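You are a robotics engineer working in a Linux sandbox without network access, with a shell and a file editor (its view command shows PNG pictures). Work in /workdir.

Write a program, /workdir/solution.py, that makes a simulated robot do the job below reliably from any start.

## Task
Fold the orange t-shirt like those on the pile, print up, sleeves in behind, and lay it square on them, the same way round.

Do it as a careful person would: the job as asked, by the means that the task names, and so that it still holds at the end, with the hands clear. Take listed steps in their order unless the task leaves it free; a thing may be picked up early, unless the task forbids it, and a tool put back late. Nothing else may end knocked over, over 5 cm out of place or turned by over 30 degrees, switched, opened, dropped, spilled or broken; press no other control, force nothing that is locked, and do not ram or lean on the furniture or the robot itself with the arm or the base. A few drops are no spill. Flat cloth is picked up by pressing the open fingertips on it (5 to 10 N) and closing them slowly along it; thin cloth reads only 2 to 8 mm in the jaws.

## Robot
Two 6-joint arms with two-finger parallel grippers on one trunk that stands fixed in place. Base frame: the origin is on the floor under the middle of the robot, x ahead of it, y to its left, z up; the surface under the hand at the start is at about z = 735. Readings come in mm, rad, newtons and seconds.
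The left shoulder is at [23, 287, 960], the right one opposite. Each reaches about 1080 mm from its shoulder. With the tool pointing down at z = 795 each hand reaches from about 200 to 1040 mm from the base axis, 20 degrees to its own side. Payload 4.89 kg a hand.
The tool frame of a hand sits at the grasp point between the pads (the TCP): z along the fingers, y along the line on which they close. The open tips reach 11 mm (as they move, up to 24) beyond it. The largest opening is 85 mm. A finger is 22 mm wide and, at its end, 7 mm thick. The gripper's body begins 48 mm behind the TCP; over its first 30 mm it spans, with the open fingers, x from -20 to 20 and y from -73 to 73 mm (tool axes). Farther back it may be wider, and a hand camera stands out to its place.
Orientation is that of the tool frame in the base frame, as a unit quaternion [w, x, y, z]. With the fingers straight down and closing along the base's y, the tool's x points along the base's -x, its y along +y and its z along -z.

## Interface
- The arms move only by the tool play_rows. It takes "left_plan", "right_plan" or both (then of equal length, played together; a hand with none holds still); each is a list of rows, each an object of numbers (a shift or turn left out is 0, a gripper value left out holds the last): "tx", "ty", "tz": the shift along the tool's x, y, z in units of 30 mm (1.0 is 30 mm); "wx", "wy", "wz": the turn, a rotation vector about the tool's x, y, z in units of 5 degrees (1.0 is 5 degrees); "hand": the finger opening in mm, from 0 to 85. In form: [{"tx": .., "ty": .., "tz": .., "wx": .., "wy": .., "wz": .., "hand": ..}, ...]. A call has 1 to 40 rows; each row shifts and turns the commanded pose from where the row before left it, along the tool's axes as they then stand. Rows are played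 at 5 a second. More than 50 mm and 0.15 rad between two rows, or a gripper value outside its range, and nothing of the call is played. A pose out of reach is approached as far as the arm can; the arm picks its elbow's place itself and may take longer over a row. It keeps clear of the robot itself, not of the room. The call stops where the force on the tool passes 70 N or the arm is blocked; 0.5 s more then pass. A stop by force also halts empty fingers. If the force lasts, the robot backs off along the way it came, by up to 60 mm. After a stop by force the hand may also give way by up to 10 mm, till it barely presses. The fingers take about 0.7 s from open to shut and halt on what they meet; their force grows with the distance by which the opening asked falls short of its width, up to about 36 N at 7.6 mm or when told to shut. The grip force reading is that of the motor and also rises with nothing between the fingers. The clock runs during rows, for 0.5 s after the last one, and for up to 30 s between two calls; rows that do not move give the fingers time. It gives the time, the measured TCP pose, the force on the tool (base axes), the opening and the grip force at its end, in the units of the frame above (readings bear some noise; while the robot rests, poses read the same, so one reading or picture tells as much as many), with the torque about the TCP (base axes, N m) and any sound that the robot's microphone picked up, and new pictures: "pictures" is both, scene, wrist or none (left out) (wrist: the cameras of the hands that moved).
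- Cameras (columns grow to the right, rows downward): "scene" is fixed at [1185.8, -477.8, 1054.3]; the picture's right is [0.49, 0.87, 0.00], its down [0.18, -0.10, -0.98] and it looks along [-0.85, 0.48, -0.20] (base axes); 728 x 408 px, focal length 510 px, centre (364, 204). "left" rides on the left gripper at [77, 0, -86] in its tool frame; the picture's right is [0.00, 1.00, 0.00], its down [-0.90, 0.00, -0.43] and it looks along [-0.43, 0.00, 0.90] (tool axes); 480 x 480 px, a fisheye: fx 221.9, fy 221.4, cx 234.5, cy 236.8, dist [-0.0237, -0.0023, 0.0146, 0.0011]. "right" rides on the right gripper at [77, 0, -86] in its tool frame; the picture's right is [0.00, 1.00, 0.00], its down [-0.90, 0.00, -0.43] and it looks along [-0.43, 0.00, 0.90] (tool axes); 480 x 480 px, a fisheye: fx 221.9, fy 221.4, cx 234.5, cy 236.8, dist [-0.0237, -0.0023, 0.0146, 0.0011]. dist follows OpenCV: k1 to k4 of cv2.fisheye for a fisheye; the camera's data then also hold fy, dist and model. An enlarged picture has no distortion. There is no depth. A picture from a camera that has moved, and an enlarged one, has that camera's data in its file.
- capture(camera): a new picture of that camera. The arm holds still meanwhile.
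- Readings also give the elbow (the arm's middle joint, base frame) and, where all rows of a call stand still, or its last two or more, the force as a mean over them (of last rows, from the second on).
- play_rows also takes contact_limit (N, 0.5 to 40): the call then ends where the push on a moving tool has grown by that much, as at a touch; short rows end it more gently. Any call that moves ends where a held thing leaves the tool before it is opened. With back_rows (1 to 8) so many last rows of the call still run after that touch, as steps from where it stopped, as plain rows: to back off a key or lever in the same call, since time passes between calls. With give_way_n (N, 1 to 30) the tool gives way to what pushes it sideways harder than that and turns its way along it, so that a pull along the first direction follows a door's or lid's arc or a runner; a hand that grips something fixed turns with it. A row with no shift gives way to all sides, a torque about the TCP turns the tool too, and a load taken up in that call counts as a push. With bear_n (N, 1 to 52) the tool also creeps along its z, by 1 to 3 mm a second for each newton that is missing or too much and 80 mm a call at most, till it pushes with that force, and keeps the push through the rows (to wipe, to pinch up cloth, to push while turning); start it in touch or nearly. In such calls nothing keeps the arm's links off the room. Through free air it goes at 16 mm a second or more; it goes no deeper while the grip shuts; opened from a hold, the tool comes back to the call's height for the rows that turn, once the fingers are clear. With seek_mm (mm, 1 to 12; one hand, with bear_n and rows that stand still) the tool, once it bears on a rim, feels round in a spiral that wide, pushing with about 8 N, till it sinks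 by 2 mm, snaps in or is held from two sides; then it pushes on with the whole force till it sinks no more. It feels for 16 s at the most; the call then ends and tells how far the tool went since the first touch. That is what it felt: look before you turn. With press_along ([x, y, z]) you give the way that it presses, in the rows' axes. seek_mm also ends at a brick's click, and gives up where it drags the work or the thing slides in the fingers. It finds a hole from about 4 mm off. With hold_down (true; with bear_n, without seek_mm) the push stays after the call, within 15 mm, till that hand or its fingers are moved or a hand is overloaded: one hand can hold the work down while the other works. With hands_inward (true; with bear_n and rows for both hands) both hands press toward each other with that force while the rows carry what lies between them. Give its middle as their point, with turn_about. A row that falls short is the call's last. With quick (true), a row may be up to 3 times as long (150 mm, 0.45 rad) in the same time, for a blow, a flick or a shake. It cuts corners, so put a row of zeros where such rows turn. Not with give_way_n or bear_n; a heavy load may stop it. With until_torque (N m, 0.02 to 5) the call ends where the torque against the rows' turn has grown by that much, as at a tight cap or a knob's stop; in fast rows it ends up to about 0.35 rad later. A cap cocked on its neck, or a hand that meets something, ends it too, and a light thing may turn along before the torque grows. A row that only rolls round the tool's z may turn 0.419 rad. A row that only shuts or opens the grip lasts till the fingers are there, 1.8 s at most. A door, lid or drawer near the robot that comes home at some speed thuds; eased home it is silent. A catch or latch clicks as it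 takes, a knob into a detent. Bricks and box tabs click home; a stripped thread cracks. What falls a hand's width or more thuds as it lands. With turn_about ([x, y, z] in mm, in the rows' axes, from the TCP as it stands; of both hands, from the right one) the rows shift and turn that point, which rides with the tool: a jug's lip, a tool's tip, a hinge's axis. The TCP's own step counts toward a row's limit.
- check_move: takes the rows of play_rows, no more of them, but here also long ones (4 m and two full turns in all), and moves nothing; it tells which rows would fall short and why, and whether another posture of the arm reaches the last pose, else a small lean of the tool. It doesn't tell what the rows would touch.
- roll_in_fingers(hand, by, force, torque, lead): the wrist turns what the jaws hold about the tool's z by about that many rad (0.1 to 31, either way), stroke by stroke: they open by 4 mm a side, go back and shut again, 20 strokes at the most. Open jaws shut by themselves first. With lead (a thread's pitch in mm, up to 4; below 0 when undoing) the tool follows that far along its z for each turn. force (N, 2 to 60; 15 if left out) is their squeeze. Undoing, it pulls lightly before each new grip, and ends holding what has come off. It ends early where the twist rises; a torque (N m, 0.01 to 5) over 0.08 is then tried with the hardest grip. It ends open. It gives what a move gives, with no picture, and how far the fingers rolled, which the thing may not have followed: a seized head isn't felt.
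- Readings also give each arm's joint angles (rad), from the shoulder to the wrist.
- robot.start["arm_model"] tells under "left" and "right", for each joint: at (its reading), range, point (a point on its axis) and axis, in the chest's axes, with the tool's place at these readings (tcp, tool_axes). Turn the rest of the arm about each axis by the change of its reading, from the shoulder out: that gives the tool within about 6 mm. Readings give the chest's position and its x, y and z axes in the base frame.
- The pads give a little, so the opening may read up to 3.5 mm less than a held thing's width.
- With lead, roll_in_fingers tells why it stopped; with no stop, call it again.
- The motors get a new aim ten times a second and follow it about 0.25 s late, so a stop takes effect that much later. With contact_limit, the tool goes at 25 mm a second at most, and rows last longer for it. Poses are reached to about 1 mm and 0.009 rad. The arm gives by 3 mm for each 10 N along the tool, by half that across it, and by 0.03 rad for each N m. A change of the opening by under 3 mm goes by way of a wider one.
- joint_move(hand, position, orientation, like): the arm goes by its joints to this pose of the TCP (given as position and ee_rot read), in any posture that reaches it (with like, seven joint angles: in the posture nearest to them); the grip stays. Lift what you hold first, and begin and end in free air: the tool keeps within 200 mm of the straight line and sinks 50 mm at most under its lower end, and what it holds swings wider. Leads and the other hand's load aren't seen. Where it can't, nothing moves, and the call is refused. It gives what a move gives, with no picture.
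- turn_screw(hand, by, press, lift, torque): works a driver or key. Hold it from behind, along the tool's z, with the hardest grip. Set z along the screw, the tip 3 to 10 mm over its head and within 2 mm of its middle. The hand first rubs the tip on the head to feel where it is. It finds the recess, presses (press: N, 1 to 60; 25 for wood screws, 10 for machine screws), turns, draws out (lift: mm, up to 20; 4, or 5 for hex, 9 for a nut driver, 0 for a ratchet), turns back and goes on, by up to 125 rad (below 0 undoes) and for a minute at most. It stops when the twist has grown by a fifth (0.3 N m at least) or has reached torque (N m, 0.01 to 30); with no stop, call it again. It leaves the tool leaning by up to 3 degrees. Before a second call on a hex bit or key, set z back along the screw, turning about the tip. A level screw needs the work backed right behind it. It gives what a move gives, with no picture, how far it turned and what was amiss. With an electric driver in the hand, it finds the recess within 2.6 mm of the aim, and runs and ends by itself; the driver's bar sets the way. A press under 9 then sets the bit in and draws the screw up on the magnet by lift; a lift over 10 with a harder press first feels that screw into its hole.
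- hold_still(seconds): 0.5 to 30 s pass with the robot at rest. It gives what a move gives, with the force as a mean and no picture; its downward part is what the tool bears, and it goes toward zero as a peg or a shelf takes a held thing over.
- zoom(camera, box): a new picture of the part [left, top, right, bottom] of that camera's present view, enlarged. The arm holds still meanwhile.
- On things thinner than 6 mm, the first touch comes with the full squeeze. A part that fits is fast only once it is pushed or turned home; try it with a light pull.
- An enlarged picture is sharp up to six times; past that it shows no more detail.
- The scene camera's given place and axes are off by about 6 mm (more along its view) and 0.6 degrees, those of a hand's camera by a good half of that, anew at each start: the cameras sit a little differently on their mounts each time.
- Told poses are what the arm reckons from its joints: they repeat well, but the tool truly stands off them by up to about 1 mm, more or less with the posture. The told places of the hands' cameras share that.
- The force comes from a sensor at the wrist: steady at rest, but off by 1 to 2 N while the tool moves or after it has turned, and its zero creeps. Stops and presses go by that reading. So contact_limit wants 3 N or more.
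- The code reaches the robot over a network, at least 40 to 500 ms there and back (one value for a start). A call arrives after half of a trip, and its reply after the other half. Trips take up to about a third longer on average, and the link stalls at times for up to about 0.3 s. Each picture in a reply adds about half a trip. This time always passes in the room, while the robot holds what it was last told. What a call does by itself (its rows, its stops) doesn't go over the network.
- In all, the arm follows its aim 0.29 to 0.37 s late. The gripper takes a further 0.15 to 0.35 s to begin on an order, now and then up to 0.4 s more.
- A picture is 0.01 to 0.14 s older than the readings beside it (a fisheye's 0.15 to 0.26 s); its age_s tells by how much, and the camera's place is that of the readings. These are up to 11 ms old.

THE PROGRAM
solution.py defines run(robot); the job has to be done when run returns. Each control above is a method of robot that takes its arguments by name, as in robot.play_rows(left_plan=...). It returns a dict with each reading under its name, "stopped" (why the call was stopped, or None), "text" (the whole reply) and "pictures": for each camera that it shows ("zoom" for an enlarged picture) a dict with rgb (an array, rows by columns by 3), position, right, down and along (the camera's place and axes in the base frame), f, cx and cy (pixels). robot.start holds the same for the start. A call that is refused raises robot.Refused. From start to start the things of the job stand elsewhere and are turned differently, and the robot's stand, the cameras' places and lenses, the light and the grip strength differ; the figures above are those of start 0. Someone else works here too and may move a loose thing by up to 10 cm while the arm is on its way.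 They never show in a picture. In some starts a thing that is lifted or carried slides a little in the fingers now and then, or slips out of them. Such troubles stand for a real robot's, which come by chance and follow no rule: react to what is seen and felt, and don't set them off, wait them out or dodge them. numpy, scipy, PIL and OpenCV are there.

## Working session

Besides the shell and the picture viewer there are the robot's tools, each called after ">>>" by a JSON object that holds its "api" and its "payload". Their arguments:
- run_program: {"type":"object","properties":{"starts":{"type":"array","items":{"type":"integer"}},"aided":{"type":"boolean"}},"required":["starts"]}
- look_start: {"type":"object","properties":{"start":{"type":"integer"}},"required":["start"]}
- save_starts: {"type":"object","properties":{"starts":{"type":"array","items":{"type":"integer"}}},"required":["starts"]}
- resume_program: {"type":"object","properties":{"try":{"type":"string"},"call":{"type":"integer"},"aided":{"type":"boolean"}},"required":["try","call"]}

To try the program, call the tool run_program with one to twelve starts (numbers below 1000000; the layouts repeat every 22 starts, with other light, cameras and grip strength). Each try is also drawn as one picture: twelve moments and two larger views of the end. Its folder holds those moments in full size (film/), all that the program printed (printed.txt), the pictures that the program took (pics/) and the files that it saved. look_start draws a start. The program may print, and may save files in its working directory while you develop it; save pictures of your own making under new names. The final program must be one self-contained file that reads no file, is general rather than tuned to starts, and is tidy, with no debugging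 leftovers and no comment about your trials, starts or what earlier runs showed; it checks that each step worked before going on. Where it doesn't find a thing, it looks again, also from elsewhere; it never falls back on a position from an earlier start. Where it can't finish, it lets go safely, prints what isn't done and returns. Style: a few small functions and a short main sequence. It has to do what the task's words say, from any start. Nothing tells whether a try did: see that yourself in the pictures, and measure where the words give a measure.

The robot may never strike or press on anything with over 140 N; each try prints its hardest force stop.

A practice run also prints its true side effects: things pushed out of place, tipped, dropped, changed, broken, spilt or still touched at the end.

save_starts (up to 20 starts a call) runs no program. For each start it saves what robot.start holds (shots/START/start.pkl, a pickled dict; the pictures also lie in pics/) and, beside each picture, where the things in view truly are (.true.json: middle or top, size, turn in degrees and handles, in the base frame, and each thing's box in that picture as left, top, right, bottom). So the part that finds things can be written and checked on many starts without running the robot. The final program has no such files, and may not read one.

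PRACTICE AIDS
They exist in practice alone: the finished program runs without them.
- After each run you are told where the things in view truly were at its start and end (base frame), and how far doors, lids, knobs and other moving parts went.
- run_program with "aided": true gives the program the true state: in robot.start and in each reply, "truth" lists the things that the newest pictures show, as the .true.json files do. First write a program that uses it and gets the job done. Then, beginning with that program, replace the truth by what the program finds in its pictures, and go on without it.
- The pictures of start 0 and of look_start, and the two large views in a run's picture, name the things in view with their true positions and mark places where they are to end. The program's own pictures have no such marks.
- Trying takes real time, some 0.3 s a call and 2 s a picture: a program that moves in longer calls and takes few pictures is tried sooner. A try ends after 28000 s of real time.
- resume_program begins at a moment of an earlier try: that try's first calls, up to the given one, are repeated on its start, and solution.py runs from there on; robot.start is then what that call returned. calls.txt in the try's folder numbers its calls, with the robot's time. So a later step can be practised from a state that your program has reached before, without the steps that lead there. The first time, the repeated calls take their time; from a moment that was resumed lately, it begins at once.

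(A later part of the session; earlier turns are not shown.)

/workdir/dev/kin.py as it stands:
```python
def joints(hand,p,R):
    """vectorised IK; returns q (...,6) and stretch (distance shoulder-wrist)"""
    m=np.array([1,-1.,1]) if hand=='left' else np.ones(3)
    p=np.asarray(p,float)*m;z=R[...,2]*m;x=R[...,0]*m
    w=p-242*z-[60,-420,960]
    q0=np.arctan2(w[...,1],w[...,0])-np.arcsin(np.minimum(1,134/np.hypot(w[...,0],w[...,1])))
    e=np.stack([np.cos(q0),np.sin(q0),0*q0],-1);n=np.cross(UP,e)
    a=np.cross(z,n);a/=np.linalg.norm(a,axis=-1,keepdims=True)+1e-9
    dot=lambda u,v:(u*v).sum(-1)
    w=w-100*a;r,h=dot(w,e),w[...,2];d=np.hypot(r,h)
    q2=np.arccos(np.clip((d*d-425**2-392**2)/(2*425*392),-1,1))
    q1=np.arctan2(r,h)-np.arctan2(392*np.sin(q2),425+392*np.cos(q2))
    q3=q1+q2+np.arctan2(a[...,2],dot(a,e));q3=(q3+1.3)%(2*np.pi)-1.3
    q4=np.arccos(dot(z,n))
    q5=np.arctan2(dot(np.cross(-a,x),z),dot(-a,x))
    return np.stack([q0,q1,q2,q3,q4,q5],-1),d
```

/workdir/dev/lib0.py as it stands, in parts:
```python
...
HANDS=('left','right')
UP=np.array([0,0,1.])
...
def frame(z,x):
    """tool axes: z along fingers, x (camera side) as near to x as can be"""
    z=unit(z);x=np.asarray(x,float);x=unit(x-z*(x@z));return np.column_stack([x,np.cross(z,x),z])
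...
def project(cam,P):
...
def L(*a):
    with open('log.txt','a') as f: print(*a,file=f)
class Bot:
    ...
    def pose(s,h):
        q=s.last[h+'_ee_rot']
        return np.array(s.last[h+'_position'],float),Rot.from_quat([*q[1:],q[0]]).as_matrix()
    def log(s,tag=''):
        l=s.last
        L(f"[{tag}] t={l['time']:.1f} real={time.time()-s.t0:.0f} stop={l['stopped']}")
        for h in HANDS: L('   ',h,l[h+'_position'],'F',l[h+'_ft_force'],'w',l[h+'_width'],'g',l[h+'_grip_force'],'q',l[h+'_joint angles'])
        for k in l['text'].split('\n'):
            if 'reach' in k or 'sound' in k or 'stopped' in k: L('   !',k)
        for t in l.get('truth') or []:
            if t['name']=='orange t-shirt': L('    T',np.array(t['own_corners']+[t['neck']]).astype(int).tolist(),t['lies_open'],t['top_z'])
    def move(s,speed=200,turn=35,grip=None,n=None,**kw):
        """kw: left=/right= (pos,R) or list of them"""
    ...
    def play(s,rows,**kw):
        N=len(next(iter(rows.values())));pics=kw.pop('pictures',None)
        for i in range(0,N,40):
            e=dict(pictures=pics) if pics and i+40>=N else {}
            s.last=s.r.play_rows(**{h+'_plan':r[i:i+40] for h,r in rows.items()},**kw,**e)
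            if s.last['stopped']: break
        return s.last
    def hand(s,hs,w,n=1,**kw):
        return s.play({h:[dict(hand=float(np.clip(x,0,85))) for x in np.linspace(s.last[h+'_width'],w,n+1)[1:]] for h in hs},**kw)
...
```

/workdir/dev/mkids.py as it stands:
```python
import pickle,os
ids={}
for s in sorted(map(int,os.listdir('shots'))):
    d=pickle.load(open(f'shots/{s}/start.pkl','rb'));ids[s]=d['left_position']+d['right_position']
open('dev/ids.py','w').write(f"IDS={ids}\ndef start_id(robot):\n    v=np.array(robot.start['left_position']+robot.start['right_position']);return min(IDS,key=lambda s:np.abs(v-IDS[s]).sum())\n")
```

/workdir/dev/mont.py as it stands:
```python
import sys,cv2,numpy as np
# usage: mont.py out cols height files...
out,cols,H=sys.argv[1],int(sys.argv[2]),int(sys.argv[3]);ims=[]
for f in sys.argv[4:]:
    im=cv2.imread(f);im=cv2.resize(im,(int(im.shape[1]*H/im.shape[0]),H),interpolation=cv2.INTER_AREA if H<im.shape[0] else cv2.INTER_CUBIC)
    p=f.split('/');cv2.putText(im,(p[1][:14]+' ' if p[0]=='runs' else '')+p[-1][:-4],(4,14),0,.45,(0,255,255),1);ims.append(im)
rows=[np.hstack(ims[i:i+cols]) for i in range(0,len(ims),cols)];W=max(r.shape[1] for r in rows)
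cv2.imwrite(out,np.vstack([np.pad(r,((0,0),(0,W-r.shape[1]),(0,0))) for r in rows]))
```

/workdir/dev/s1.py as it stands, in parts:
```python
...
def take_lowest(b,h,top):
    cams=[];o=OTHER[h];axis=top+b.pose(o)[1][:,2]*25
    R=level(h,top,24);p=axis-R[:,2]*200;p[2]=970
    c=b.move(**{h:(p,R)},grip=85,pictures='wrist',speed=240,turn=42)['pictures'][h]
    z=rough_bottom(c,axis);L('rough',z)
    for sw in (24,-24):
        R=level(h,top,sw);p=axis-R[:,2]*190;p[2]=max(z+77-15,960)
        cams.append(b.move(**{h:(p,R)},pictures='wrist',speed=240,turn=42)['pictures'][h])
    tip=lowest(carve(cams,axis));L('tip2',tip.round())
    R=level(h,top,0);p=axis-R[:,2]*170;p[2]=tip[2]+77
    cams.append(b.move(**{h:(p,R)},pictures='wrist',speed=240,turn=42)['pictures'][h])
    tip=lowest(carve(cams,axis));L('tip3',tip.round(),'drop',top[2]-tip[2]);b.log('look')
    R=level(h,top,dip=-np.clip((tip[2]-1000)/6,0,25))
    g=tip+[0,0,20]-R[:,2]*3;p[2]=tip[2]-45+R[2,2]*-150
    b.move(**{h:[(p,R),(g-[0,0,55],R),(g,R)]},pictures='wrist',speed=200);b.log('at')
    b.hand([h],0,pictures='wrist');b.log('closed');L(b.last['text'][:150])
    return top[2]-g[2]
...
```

View /workdir/v/a.jpg

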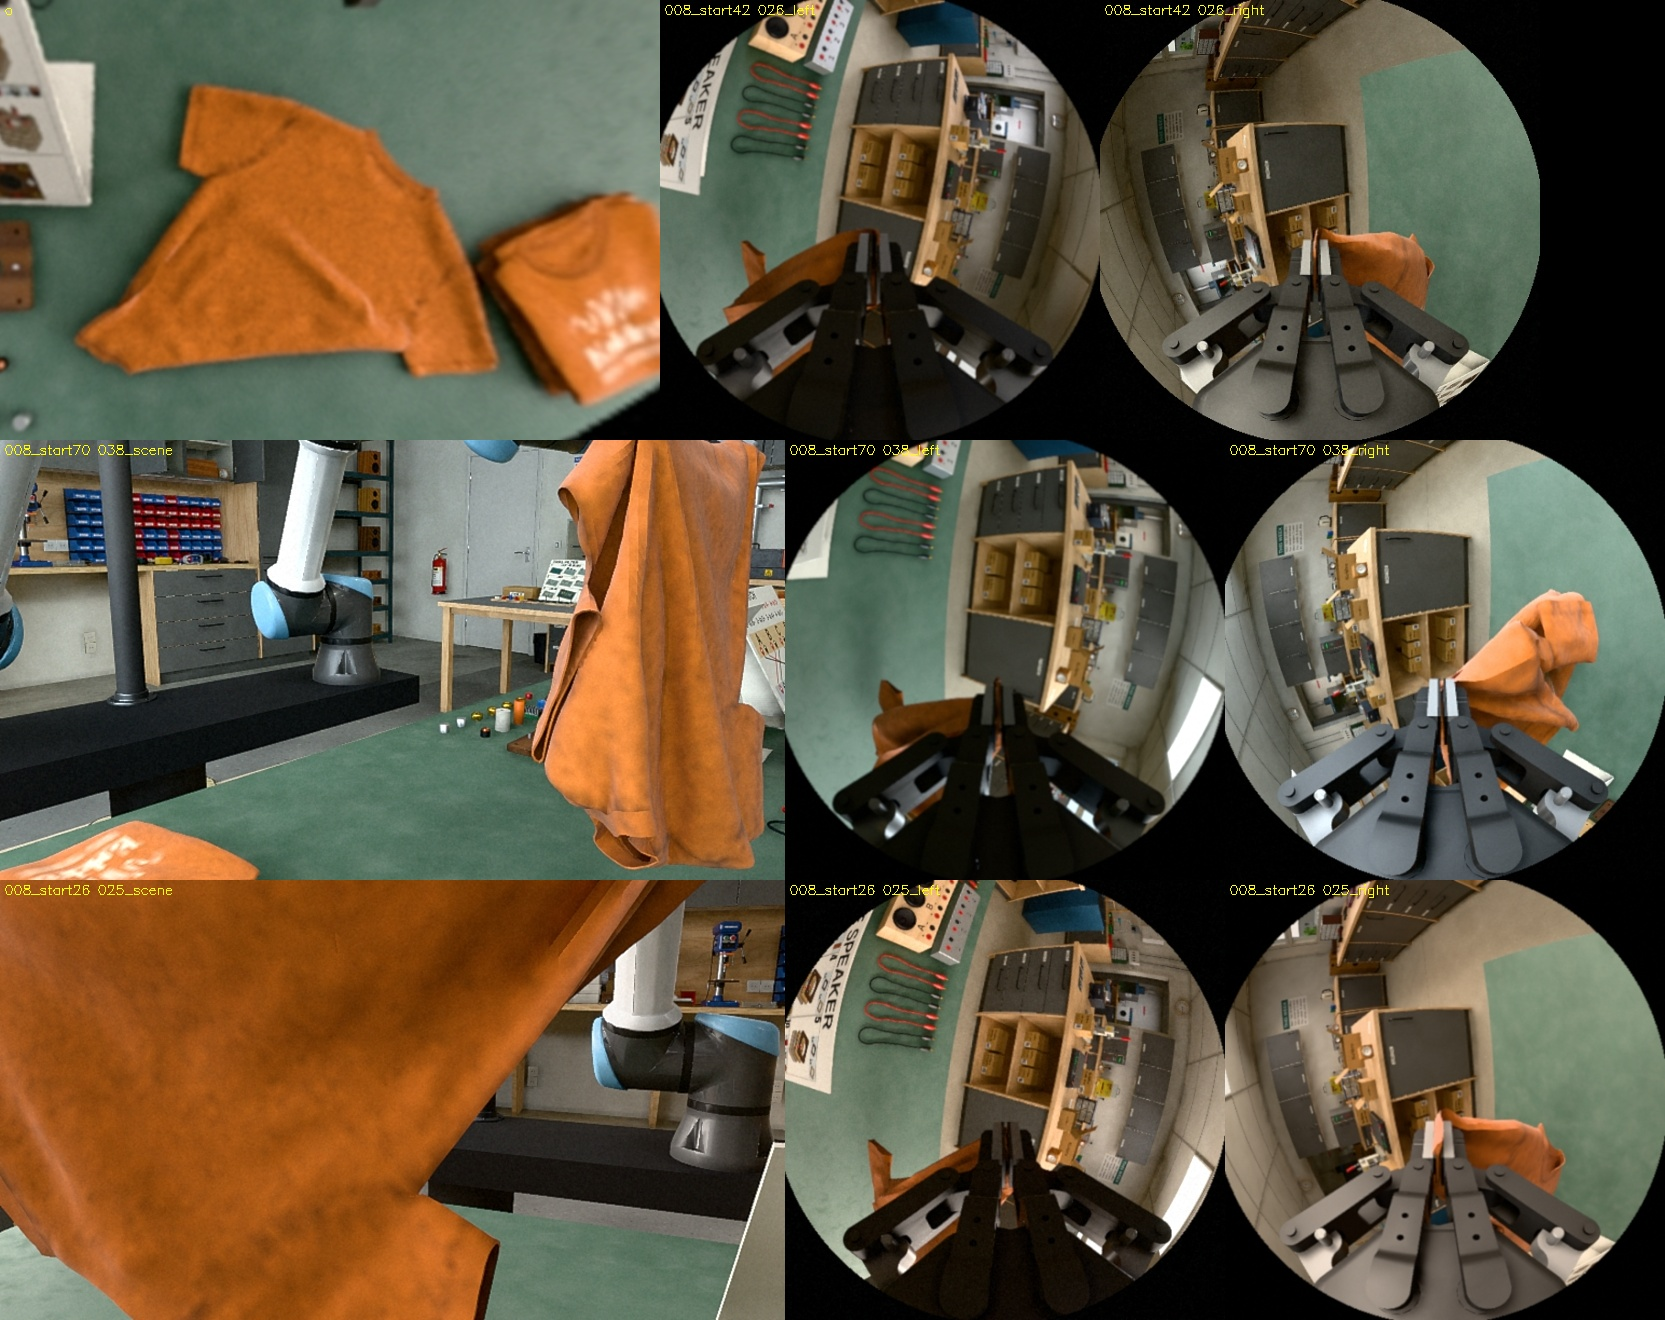

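```bash
cd /workdir
cat > dev/s2.py <<'E'
TABLE=735.
def dirv(deg): return np.array([np.cos(np.radians(deg)),np.sin(np.radians(deg)),0])
def grip_frame(cam_deg,tilt=0,roll=0):
    """camera side toward cam_deg; tilt>0 leans the hand's body to the camera side; roll leans it about tool x"""
    return frame(-UP,dirv(cam_deg))@Rot.from_euler('y',-tilt,degrees=True).as_matrix()@Rot.from_euler('x',roll,degrees=True).as_matrix()
def tcp(xy,h,R):
    """TCP for shut fingertips at xy, h over the table"""
    return (np.array([xy[0],xy[1],TABLE+h])-24*R[:,2],R)
def snap(b,name,hs=HANDS,box=(250,950,-350,400),z=738,res=1.25):
    x0,x1,y0,y1=box;X,Y=np.meshgrid(np.arange(x1,x0,-res),np.arange(y1,y0,-res),indexing='ij')
    for h in hs:
        c=b.last['pictures'][h];u,v,th=project(c,np.dstack([X,Y,X*0+z]))
        im=cv2.remap(c['rgb'],u.astype('f4'),v.astype('f4'),cv2.INTER_CUBIC)[:,:,::-1].copy()
        for x in range(300,x1,100):
            cv2.putText(im,str(x),(0,int((x1-x)/res)),0,.4,(255,255,255))
            for y in range(-600,y1,100):
                cv2.drawMarker(im,(int((y1-y)/res),int((x1-x)/res)),(255,255,255),0,6);cv2.putText(im,str(y),(int((y1-y)/res)-10,im.shape[0]-4),0,.4,(255,255,255))
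        cv2.imwrite(f'o_{name}_{h}.png',im)
def eye(h,xy,z=1200):
    R=grip_frame(180,-25.5);return (np.array([xy[0],xy[1],z])-R@[77,0,-86],R)
def pinch(b,G,opening=30,force=6,lift=90):
    b.move(**{h:[tcp(p,lift,R),tcp(p,8,R)] for h,(p,R) in G.items()},grip=opening,speed=240,turn=42,pictures='wrist');b.log('near')
    b.play({h:[{}]*4 for h in G},bear_n=force);b.log('borne')
    b.play({h:[dict(hand=0)] for h in G},bear_n=force,pictures='wrist');b.log('pinched')
E
cat > dev/e.py <<'E'
def run(robot):
    b=Bot(robot)
    b.move(**{h:(b.pose(h)[0]+[90,0,120],None) for h in HANDS},speed=240)
    G={'left':((746,35),grip_frame(66)),'right':((543,-180),grip_frame(-153))}
    pinch(b,G)
    b.move(**{h:tcp(p,60,R) for h,(p,R) in G.items()},pictures='both');b.log('lifted')
    W=np.hypot(203,215)/2
    def at(x,z,roll=0): return {h:tcp((x,20+SIDE[h]*W),z,grip_frame(SIDE[h]*95,0,roll*SIDE[h])) for h in HANDS}
    def go(*w,**k): b.move(**{h:[x[h] for x in w] for h in HANDS},**k)
    go(at(600,530),at(380,530),pictures='both');b.log('hang')
    go(at(380,460),at(820,35),at(850,12),pictures='both');b.log('laid')
    b.hand(HANDS,40,pictures='wrist');go(at(865,60),{h:eye(h,(600,20+SIDE[h]*130)) for h in HANDS},pictures='both',speed=240,turn=42);b.log('over');snap(b,'flat')
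E
cat dev/lib0.py dev/s1.py dev/s2.py dev/e.py > solution.py
```

```text
(no output)
```

>>> {"api": "resume_program", "payload": {"try": "008_start42", "call": 23, "aided": true}}

```text
start 42: the program ran to its end; ended at 83 s after 9 calls; force stops 1, the hardest at 70 N; side effects: none; picture: runs/010_start42/film.png
truly, at the start (base frame, mm): orange t-shirt middle [478.0, 19.0, 765.0], its own corners (two of the hem, then the upper outer ends) [[409.0, 61.0, 737.0], [458.0, -6.0, 740.0], [441.0, -60.0, 736.0], [450.0, 120.0, 736.0]], the middle of its top edge [565.0, -33.0, 744.0], 18% lying open; leaflet middle [738.0, 530.0, 868.0], turned -90.0 degrees; folded orange t-shirt middle [504.0, -329.0, 766.0], turned -63.0 degrees; walnut front plate middle [545.0, 470.0, 745.0], turned -88.0 degrees; folded orange t-shirt middle [511.0, -320.0, 745.0], turned -65.0 degrees; copper dome tweeter middle [415.0, 450.0, 744.0], turned -90.0 degrees; felt damper middle [415.0, 510.0, 755.0], turned -90.0 degrees; birch driver board middle [545.0, 630.0, 743.0], turned -92.0 degrees
truly, at the end (base frame, mm): orange t-shirt middle [552.0, 62.0, 741.0], its own corners (two of the hem, then the upper outer ends) [[603.0, 139.0, 737.0], [443.0, 341.0, 737.0], [789.0, 177.0, 738.0], [420.0, -210.0, 748.0]], the middle of its top edge [680.0, -87.0, 737.0], 74% lying open; folded orange t-shirt middle [506.0, -318.0, 766.0], turned -60.0 degrees; folded orange t-shirt middle [511.0, -317.0, 745.0], turned -64.0 degrees
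```

```bash
cd /workdir; D=runs/$(ls runs | tail -1); cut -c1-100 $D/log.txt | sed 's/ q .*//'; python3 dev/mont.py v/a.jpg 5 340 $(ls $D/pics/*.png | tail -n +3 | head -17) $D/o_flat_left.png
```

```text
[near] t=62.3 real=6 stop=stopped in row 12 (right hand): the force on the tool passed its limit at 
    left [747.7, 34.4, 795.1] F [-1.5, 1.7, -3.9] w 30.0 g 0.2
    right [544.0, -181.0, 797.5] F [-2.7, 0.6, 6.9] w 30.4 g 0.2
   ! stopped in row 12 (right hand): the force on the tool passed its limit at 70 N (the readings ar
    T [[603, 139, 737], [443, 341, 737], [789, 177, 738], [420, -210, 748], [680, -87, 737]] 0.74 76
[borne] t=64.5 real=8 stop=None
    left [746.9, 35.1, 781.3] F [-1.0, 1.7, -2.0] w 30.0 g 0.0
    right [543.8, -180.7, 796.9] F [-1.5, 0.9, 4.8] w 31.6 g 0.3
    T [[603, 139, 737], [443, 341, 737], [789, 177, 738], [420, -210, 748], [680, -87, 737]] 0.74 76
[pinched] t=66.0 real=12 stop=None
    left [746.9, 35.0, 780.8] F [-1.2, 1.4, -2.0] w 0.0 g 20.0
    right [544.0, -180.7, 797.1] F [-0.7, 0.3, 6.1] w 0.0 g 19.7
    T [[603, 139, 737], [443, 341, 737], [789, 177, 738], [420, -210, 748], [680, -87, 737]] 0.74 76
[lifted] t=66.9 real=15 stop=None
    left [745.8, 35.3, 818.5] F [-1.5, 1.2, -2.7] w 0.0 g 18.8
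    right [542.6, -179.9, 818.1] F [-1.0, 0.2, 2.6] w 0.0 g 18.7
    T [[603, 139, 737], [443, 341, 737], [789, 177, 738], [420, -210, 748], [680, -87, 737]] 0.74 76
[hang] t=72.3 real=20 stop=None
    left [381.8, 165.3, 1289.3] F [-1.6, 0.8, -1.9] w 0.0 g 19.3
    right [381.8, -129.0, 1288.7] F [-3.4, 1.3, 6.6] w 0.0 g 19.8
    T [[603, 139, 737], [443, 341, 737], [789, 177, 738], [420, -210, 748], [680, -87, 737]] 0.74 76
[laid] t=77.8 real=24 stop=None
    left [849.3, 169.0, 771.9] F [-1.2, 1.0, -2.3] w 0.0 g 19.7
    right [850.5, -126.7, 772.0] F [-3.4, 1.1, 6.4] w 0.0 g 19.2
    T [[603, 139, 737], [443, 341, 737], [789, 177, 738], [420, -210, 748], [680, -87, 737]] 0.74 76
[over] t=82.7 real=29 stop=None
    left [634.1, 151.4, 1089.8] F [-1.0, 0.4, -0.1] w 40.0 g 0.1
    right [633.3, -112.4, 1088.9] F [0.9, -0.5, -0.8] w 40.0 g 0.0
    T [[603, 139, 737], [443, 341, 737], [789, 177, 738], [420, -210, 748], [680, -87, 737]] 0.74 76
```

View /workdir/v/a.jpg

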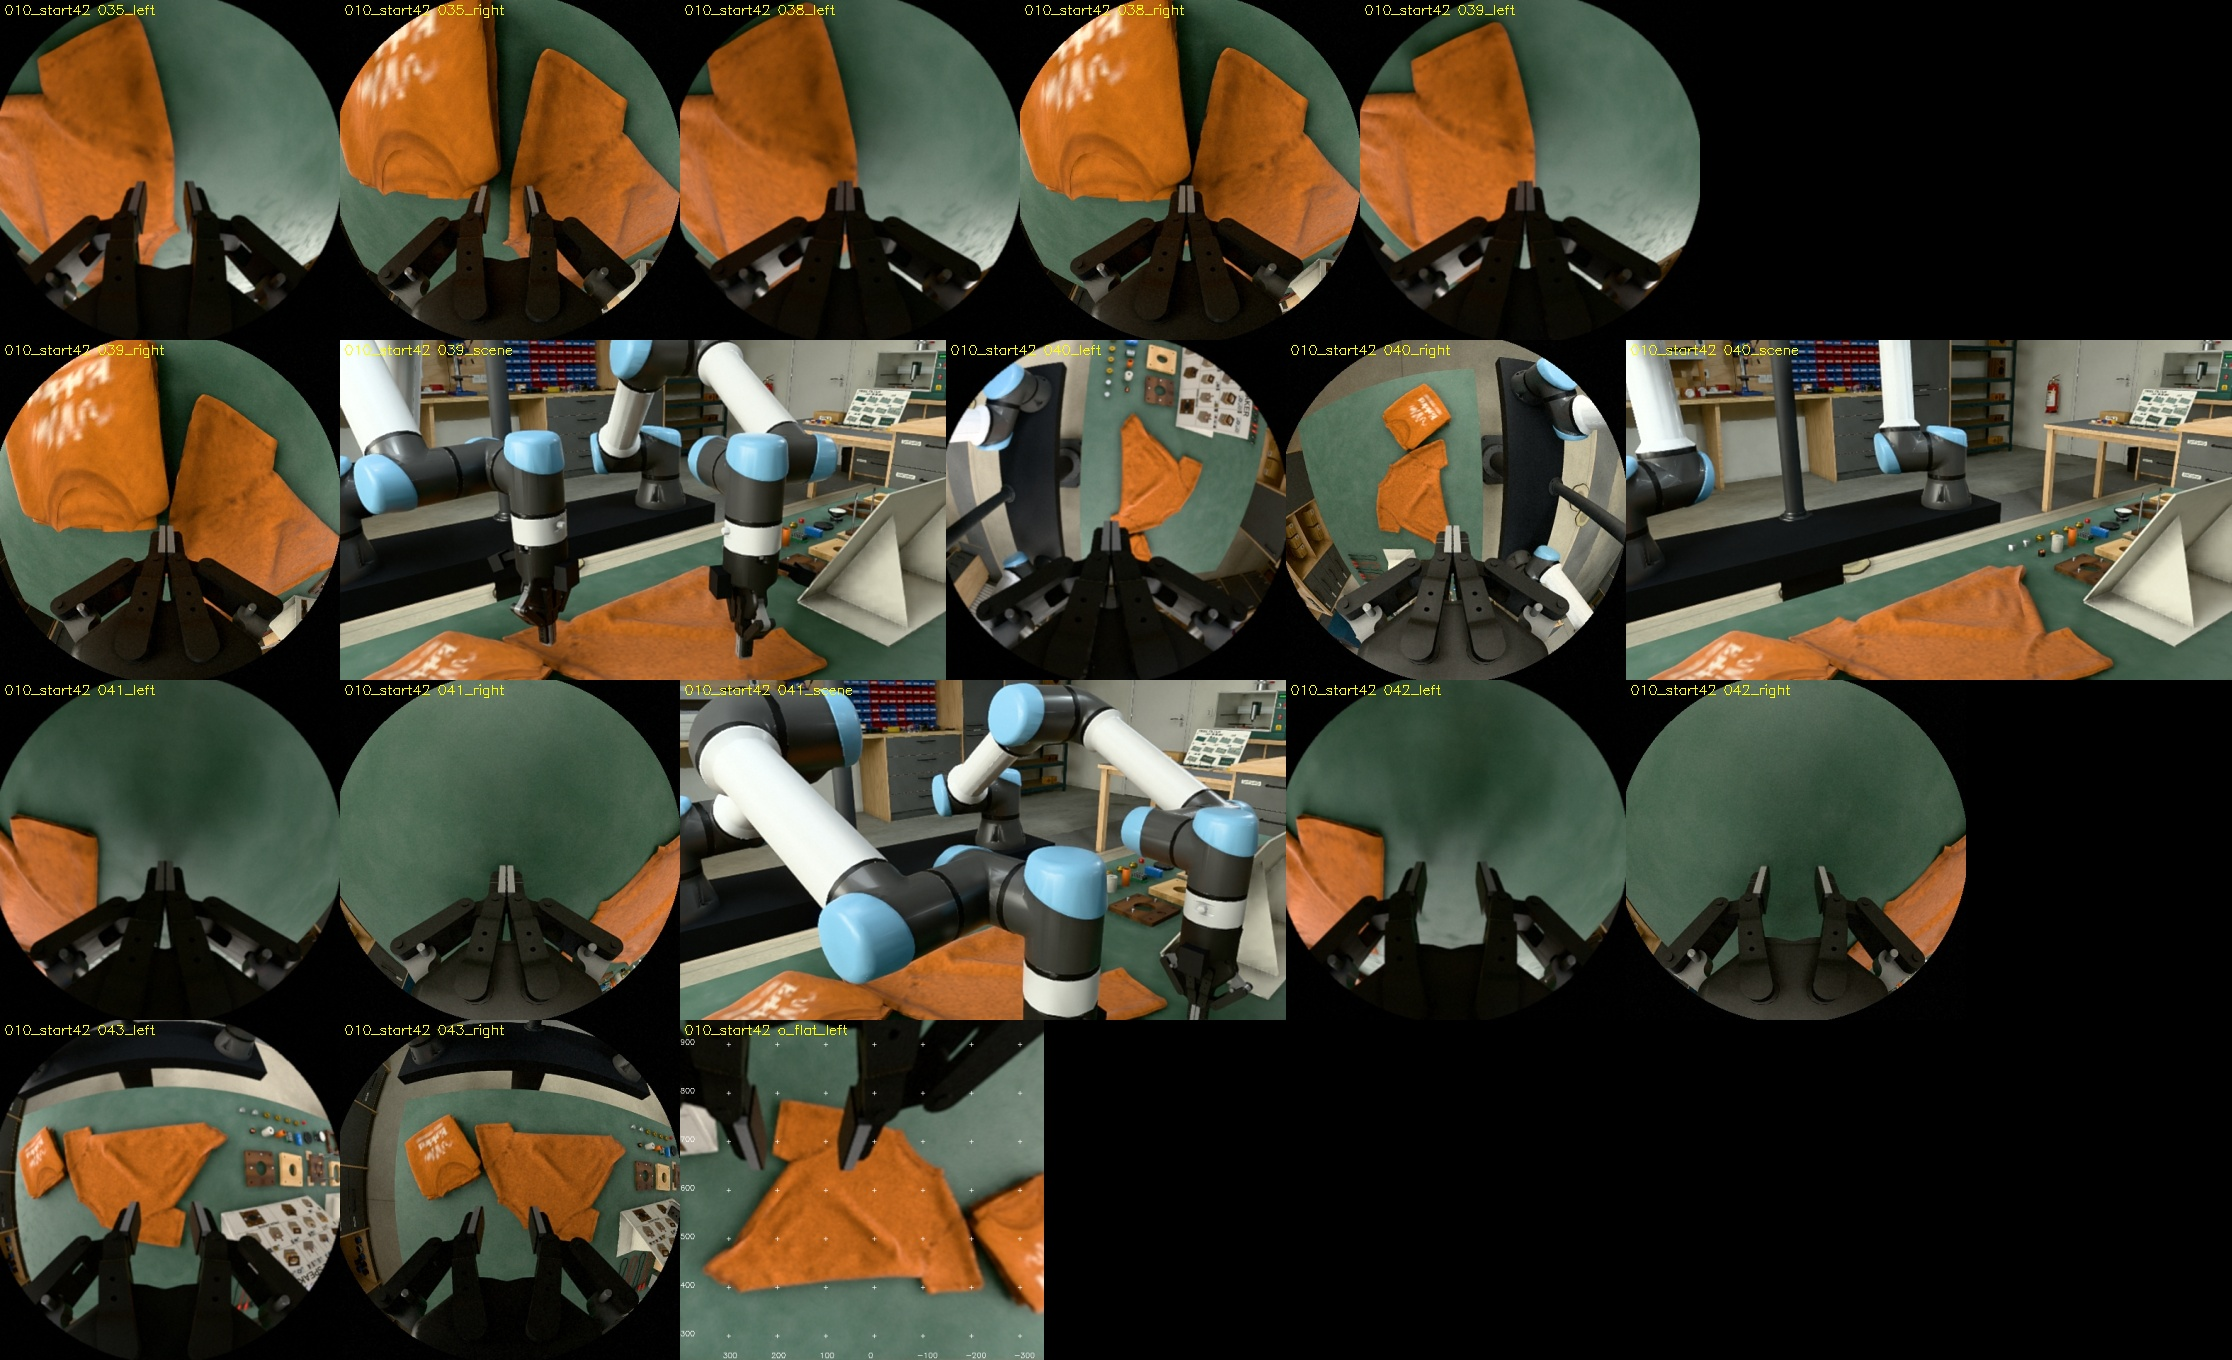

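```bash
cd /workdir; python3 - <<'E'
s=open('dev/s2.py').read()
s=s[:s.index('def pinch')]+'''def pinch(b,G,opening=30,force=7,lift=90,h0=1):
    b.move(**{h:[tcp(p,lift,R),tcp(p,h0+18,R)] for h,(p,R) in G.items()},grip=opening,speed=240,turn=42,pictures='wrist');b.log('near')
    f0={h:b.last[h+'_ft_force'][2] for h in G};H={h:h0 for h in G}
    for i in range(8):
        b.move(**{h:tcp(p,H[h],R) for h,(p,R) in G.items()},speed=40);b.log('borne')
        f={h:b.last[h+'_ft_force'][2]-f0[h] for h in G};L(f)
        if all(abs(v-force)<3 for v in f.values()): break
        H={h:(b.pose(h)[0]+24*G[h][1][:,2])[2]-TABLE-force*.3 for h in G}
    b.play({h:[dict(hand=0)] for h in G},pictures='wrist');b.log('pinched')
'''
open('dev/s2.py','w').write(s)
s=open('dev/e.py').read()
s=s.replace("(746,35)","(733,-3)").replace("(543,-180)","(580,-166)").replace("np.hypot(203,215)","np.hypot(153,163)").replace("pinch(b,G)\n","pinch(b,G)\n    if min(b.last[h+'_width'] for h in HANDS)<.8: return\n")
open('dev/e.py','w').write(s)
E
cat dev/lib0.py dev/s1.py dev/s2.py dev/e.py > solution.py
```

```text
(no output)
```

>>> {"api": "resume_program", "payload": {"try": "008_start42", "call": 23, "aided": true}}

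```text
start 42: the program ran to its end; ended at 83 s after 10 calls; force stops 0; side effects: none; picture: runs/011_start42/film.png
truly, at the start (base frame, mm): orange t-shirt middle [478.0, 19.0, 765.0], its own corners (two of the hem, then the upper outer ends) [[409.0, 61.0, 737.0], [458.0, -6.0, 740.0], [441.0, -60.0, 736.0], [450.0, 120.0, 736.0]], the middle of its top edge [565.0, -33.0, 744.0], 18% lying open; leaflet middle [738.0, 530.0, 868.0], turned -90.0 degrees; folded orange t-shirt middle [504.0, -329.0, 766.0], turned -63.0 degrees; walnut front plate middle [545.0, 470.0, 745.0], turned -88.0 degrees; folded orange t-shirt middle [511.0, -320.0, 745.0], turned -65.0 degrees; copper dome tweeter middle [415.0, 450.0, 744.0], turned -90.0 degrees; felt damper middle [415.0, 510.0, 755.0], turned -90.0 degrees; birch driver board middle [545.0, 630.0, 743.0], turned -92.0 degrees
truly, at the end (base frame, mm): orange t-shirt middle [654.0, 36.0, 741.0], its own corners (two of the hem, then the upper outer ends) [[431.0, -108.0, 743.0], [407.0, 216.0, 737.0], [756.0, 131.0, 736.0], [721.0, -55.0, 741.0]], the middle of its top edge [876.0, 34.0, 737.0], 84% lying open; folded orange t-shirt middle [504.0, -329.0, 766.0], turned -63.0 degrees; folded orange t-shirt middle [511.0, -320.0, 745.0], turned -65.0 degrees
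```

```bash
cd /workdir; D=runs/$(ls runs | tail -1); cut -c1-100 $D/log.txt | sed 's/ q .*//' | grep -v ' T '; python3 dev/mont.py v/a.jpg 5 300 $(ls $D/pics/*.png | tail -n +3 | head -15) $D/o_flat_left.png
```

```text
[near] t=62.2 real=5 stop=None
    left [732.8, -3.6, 778.3] F [-1.4, 1.1, -1.9] w 30.0 g 0.2
    right [580.3, -166.0, 777.8] F [-0.4, 0.9, 2.2] w 30.4 g 0.0
[borne] t=63.5 real=10 stop=None
    left [734.0, -2.7, 760.9] F [-1.8, 2.2, 1.3] w 30.0 g 0.7
    right [580.2, -166.0, 761.1] F [-0.9, 0.7, 3.7] w 30.4 g 0.1
{'left': 3.2, 'right': 1.5}
[borne] t=64.4 real=15 stop=None
    left [733.3, -2.6, 760.7] F [-0.1, 2.0, 3.4] w 30.0 g 0.2
    right [580.2, -165.8, 760.7] F [-1.6, 0.3, 9.4] w 30.8 g 0.7
{'left': 5.3, 'right': 7.2}
[pinched] t=65.8 real=26 stop=None
    left [733.1, -2.6, 761.2] F [-3.6, 1.9, 5.4] w 2.0 g 23.5
    right [580.5, -164.9, 761.1] F [-0.7, 2.7, 8.8] w 0.8 g 23.7
[lifted] t=67.0 real=34 stop=None
    left [732.1, -3.3, 814.6] F [-1.6, 1.6, -3.5] w 2.0 g 23.5
    right [579.4, -166.8, 815.3] F [-0.2, 1.2, 1.7] w 0.8 g 23.9
[hang] t=72.4 real=62 stop=None
    left [380.1, 132.5, 1288.3] F [-1.2, 0.8, -2.2] w 2.0 g 23.7
    right [380.4, -93.5, 1289.7] F [-3.2, 1.6, 6.4] w 0.4 g 24.0
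[laid] t=77.9 real=92 stop=None
    left [849.7, 129.8, 771.2] F [-1.2, 1.6, -2.5] w 2.0 g 24.3
    right [850.5, -91.5, 773.0] F [-3.5, 0.8, 6.5] w 0.8 g 23.9
[over] t=82.8 real=109 stop=None
    left [632.5, 152.0, 1089.6] F [-1.1, 0.7, 0.1] w 40.0 g 0.1
    right [634.1, -111.4, 1089.4] F [0.3, -0.4, -0.7] w 40.8 g 0.0
```

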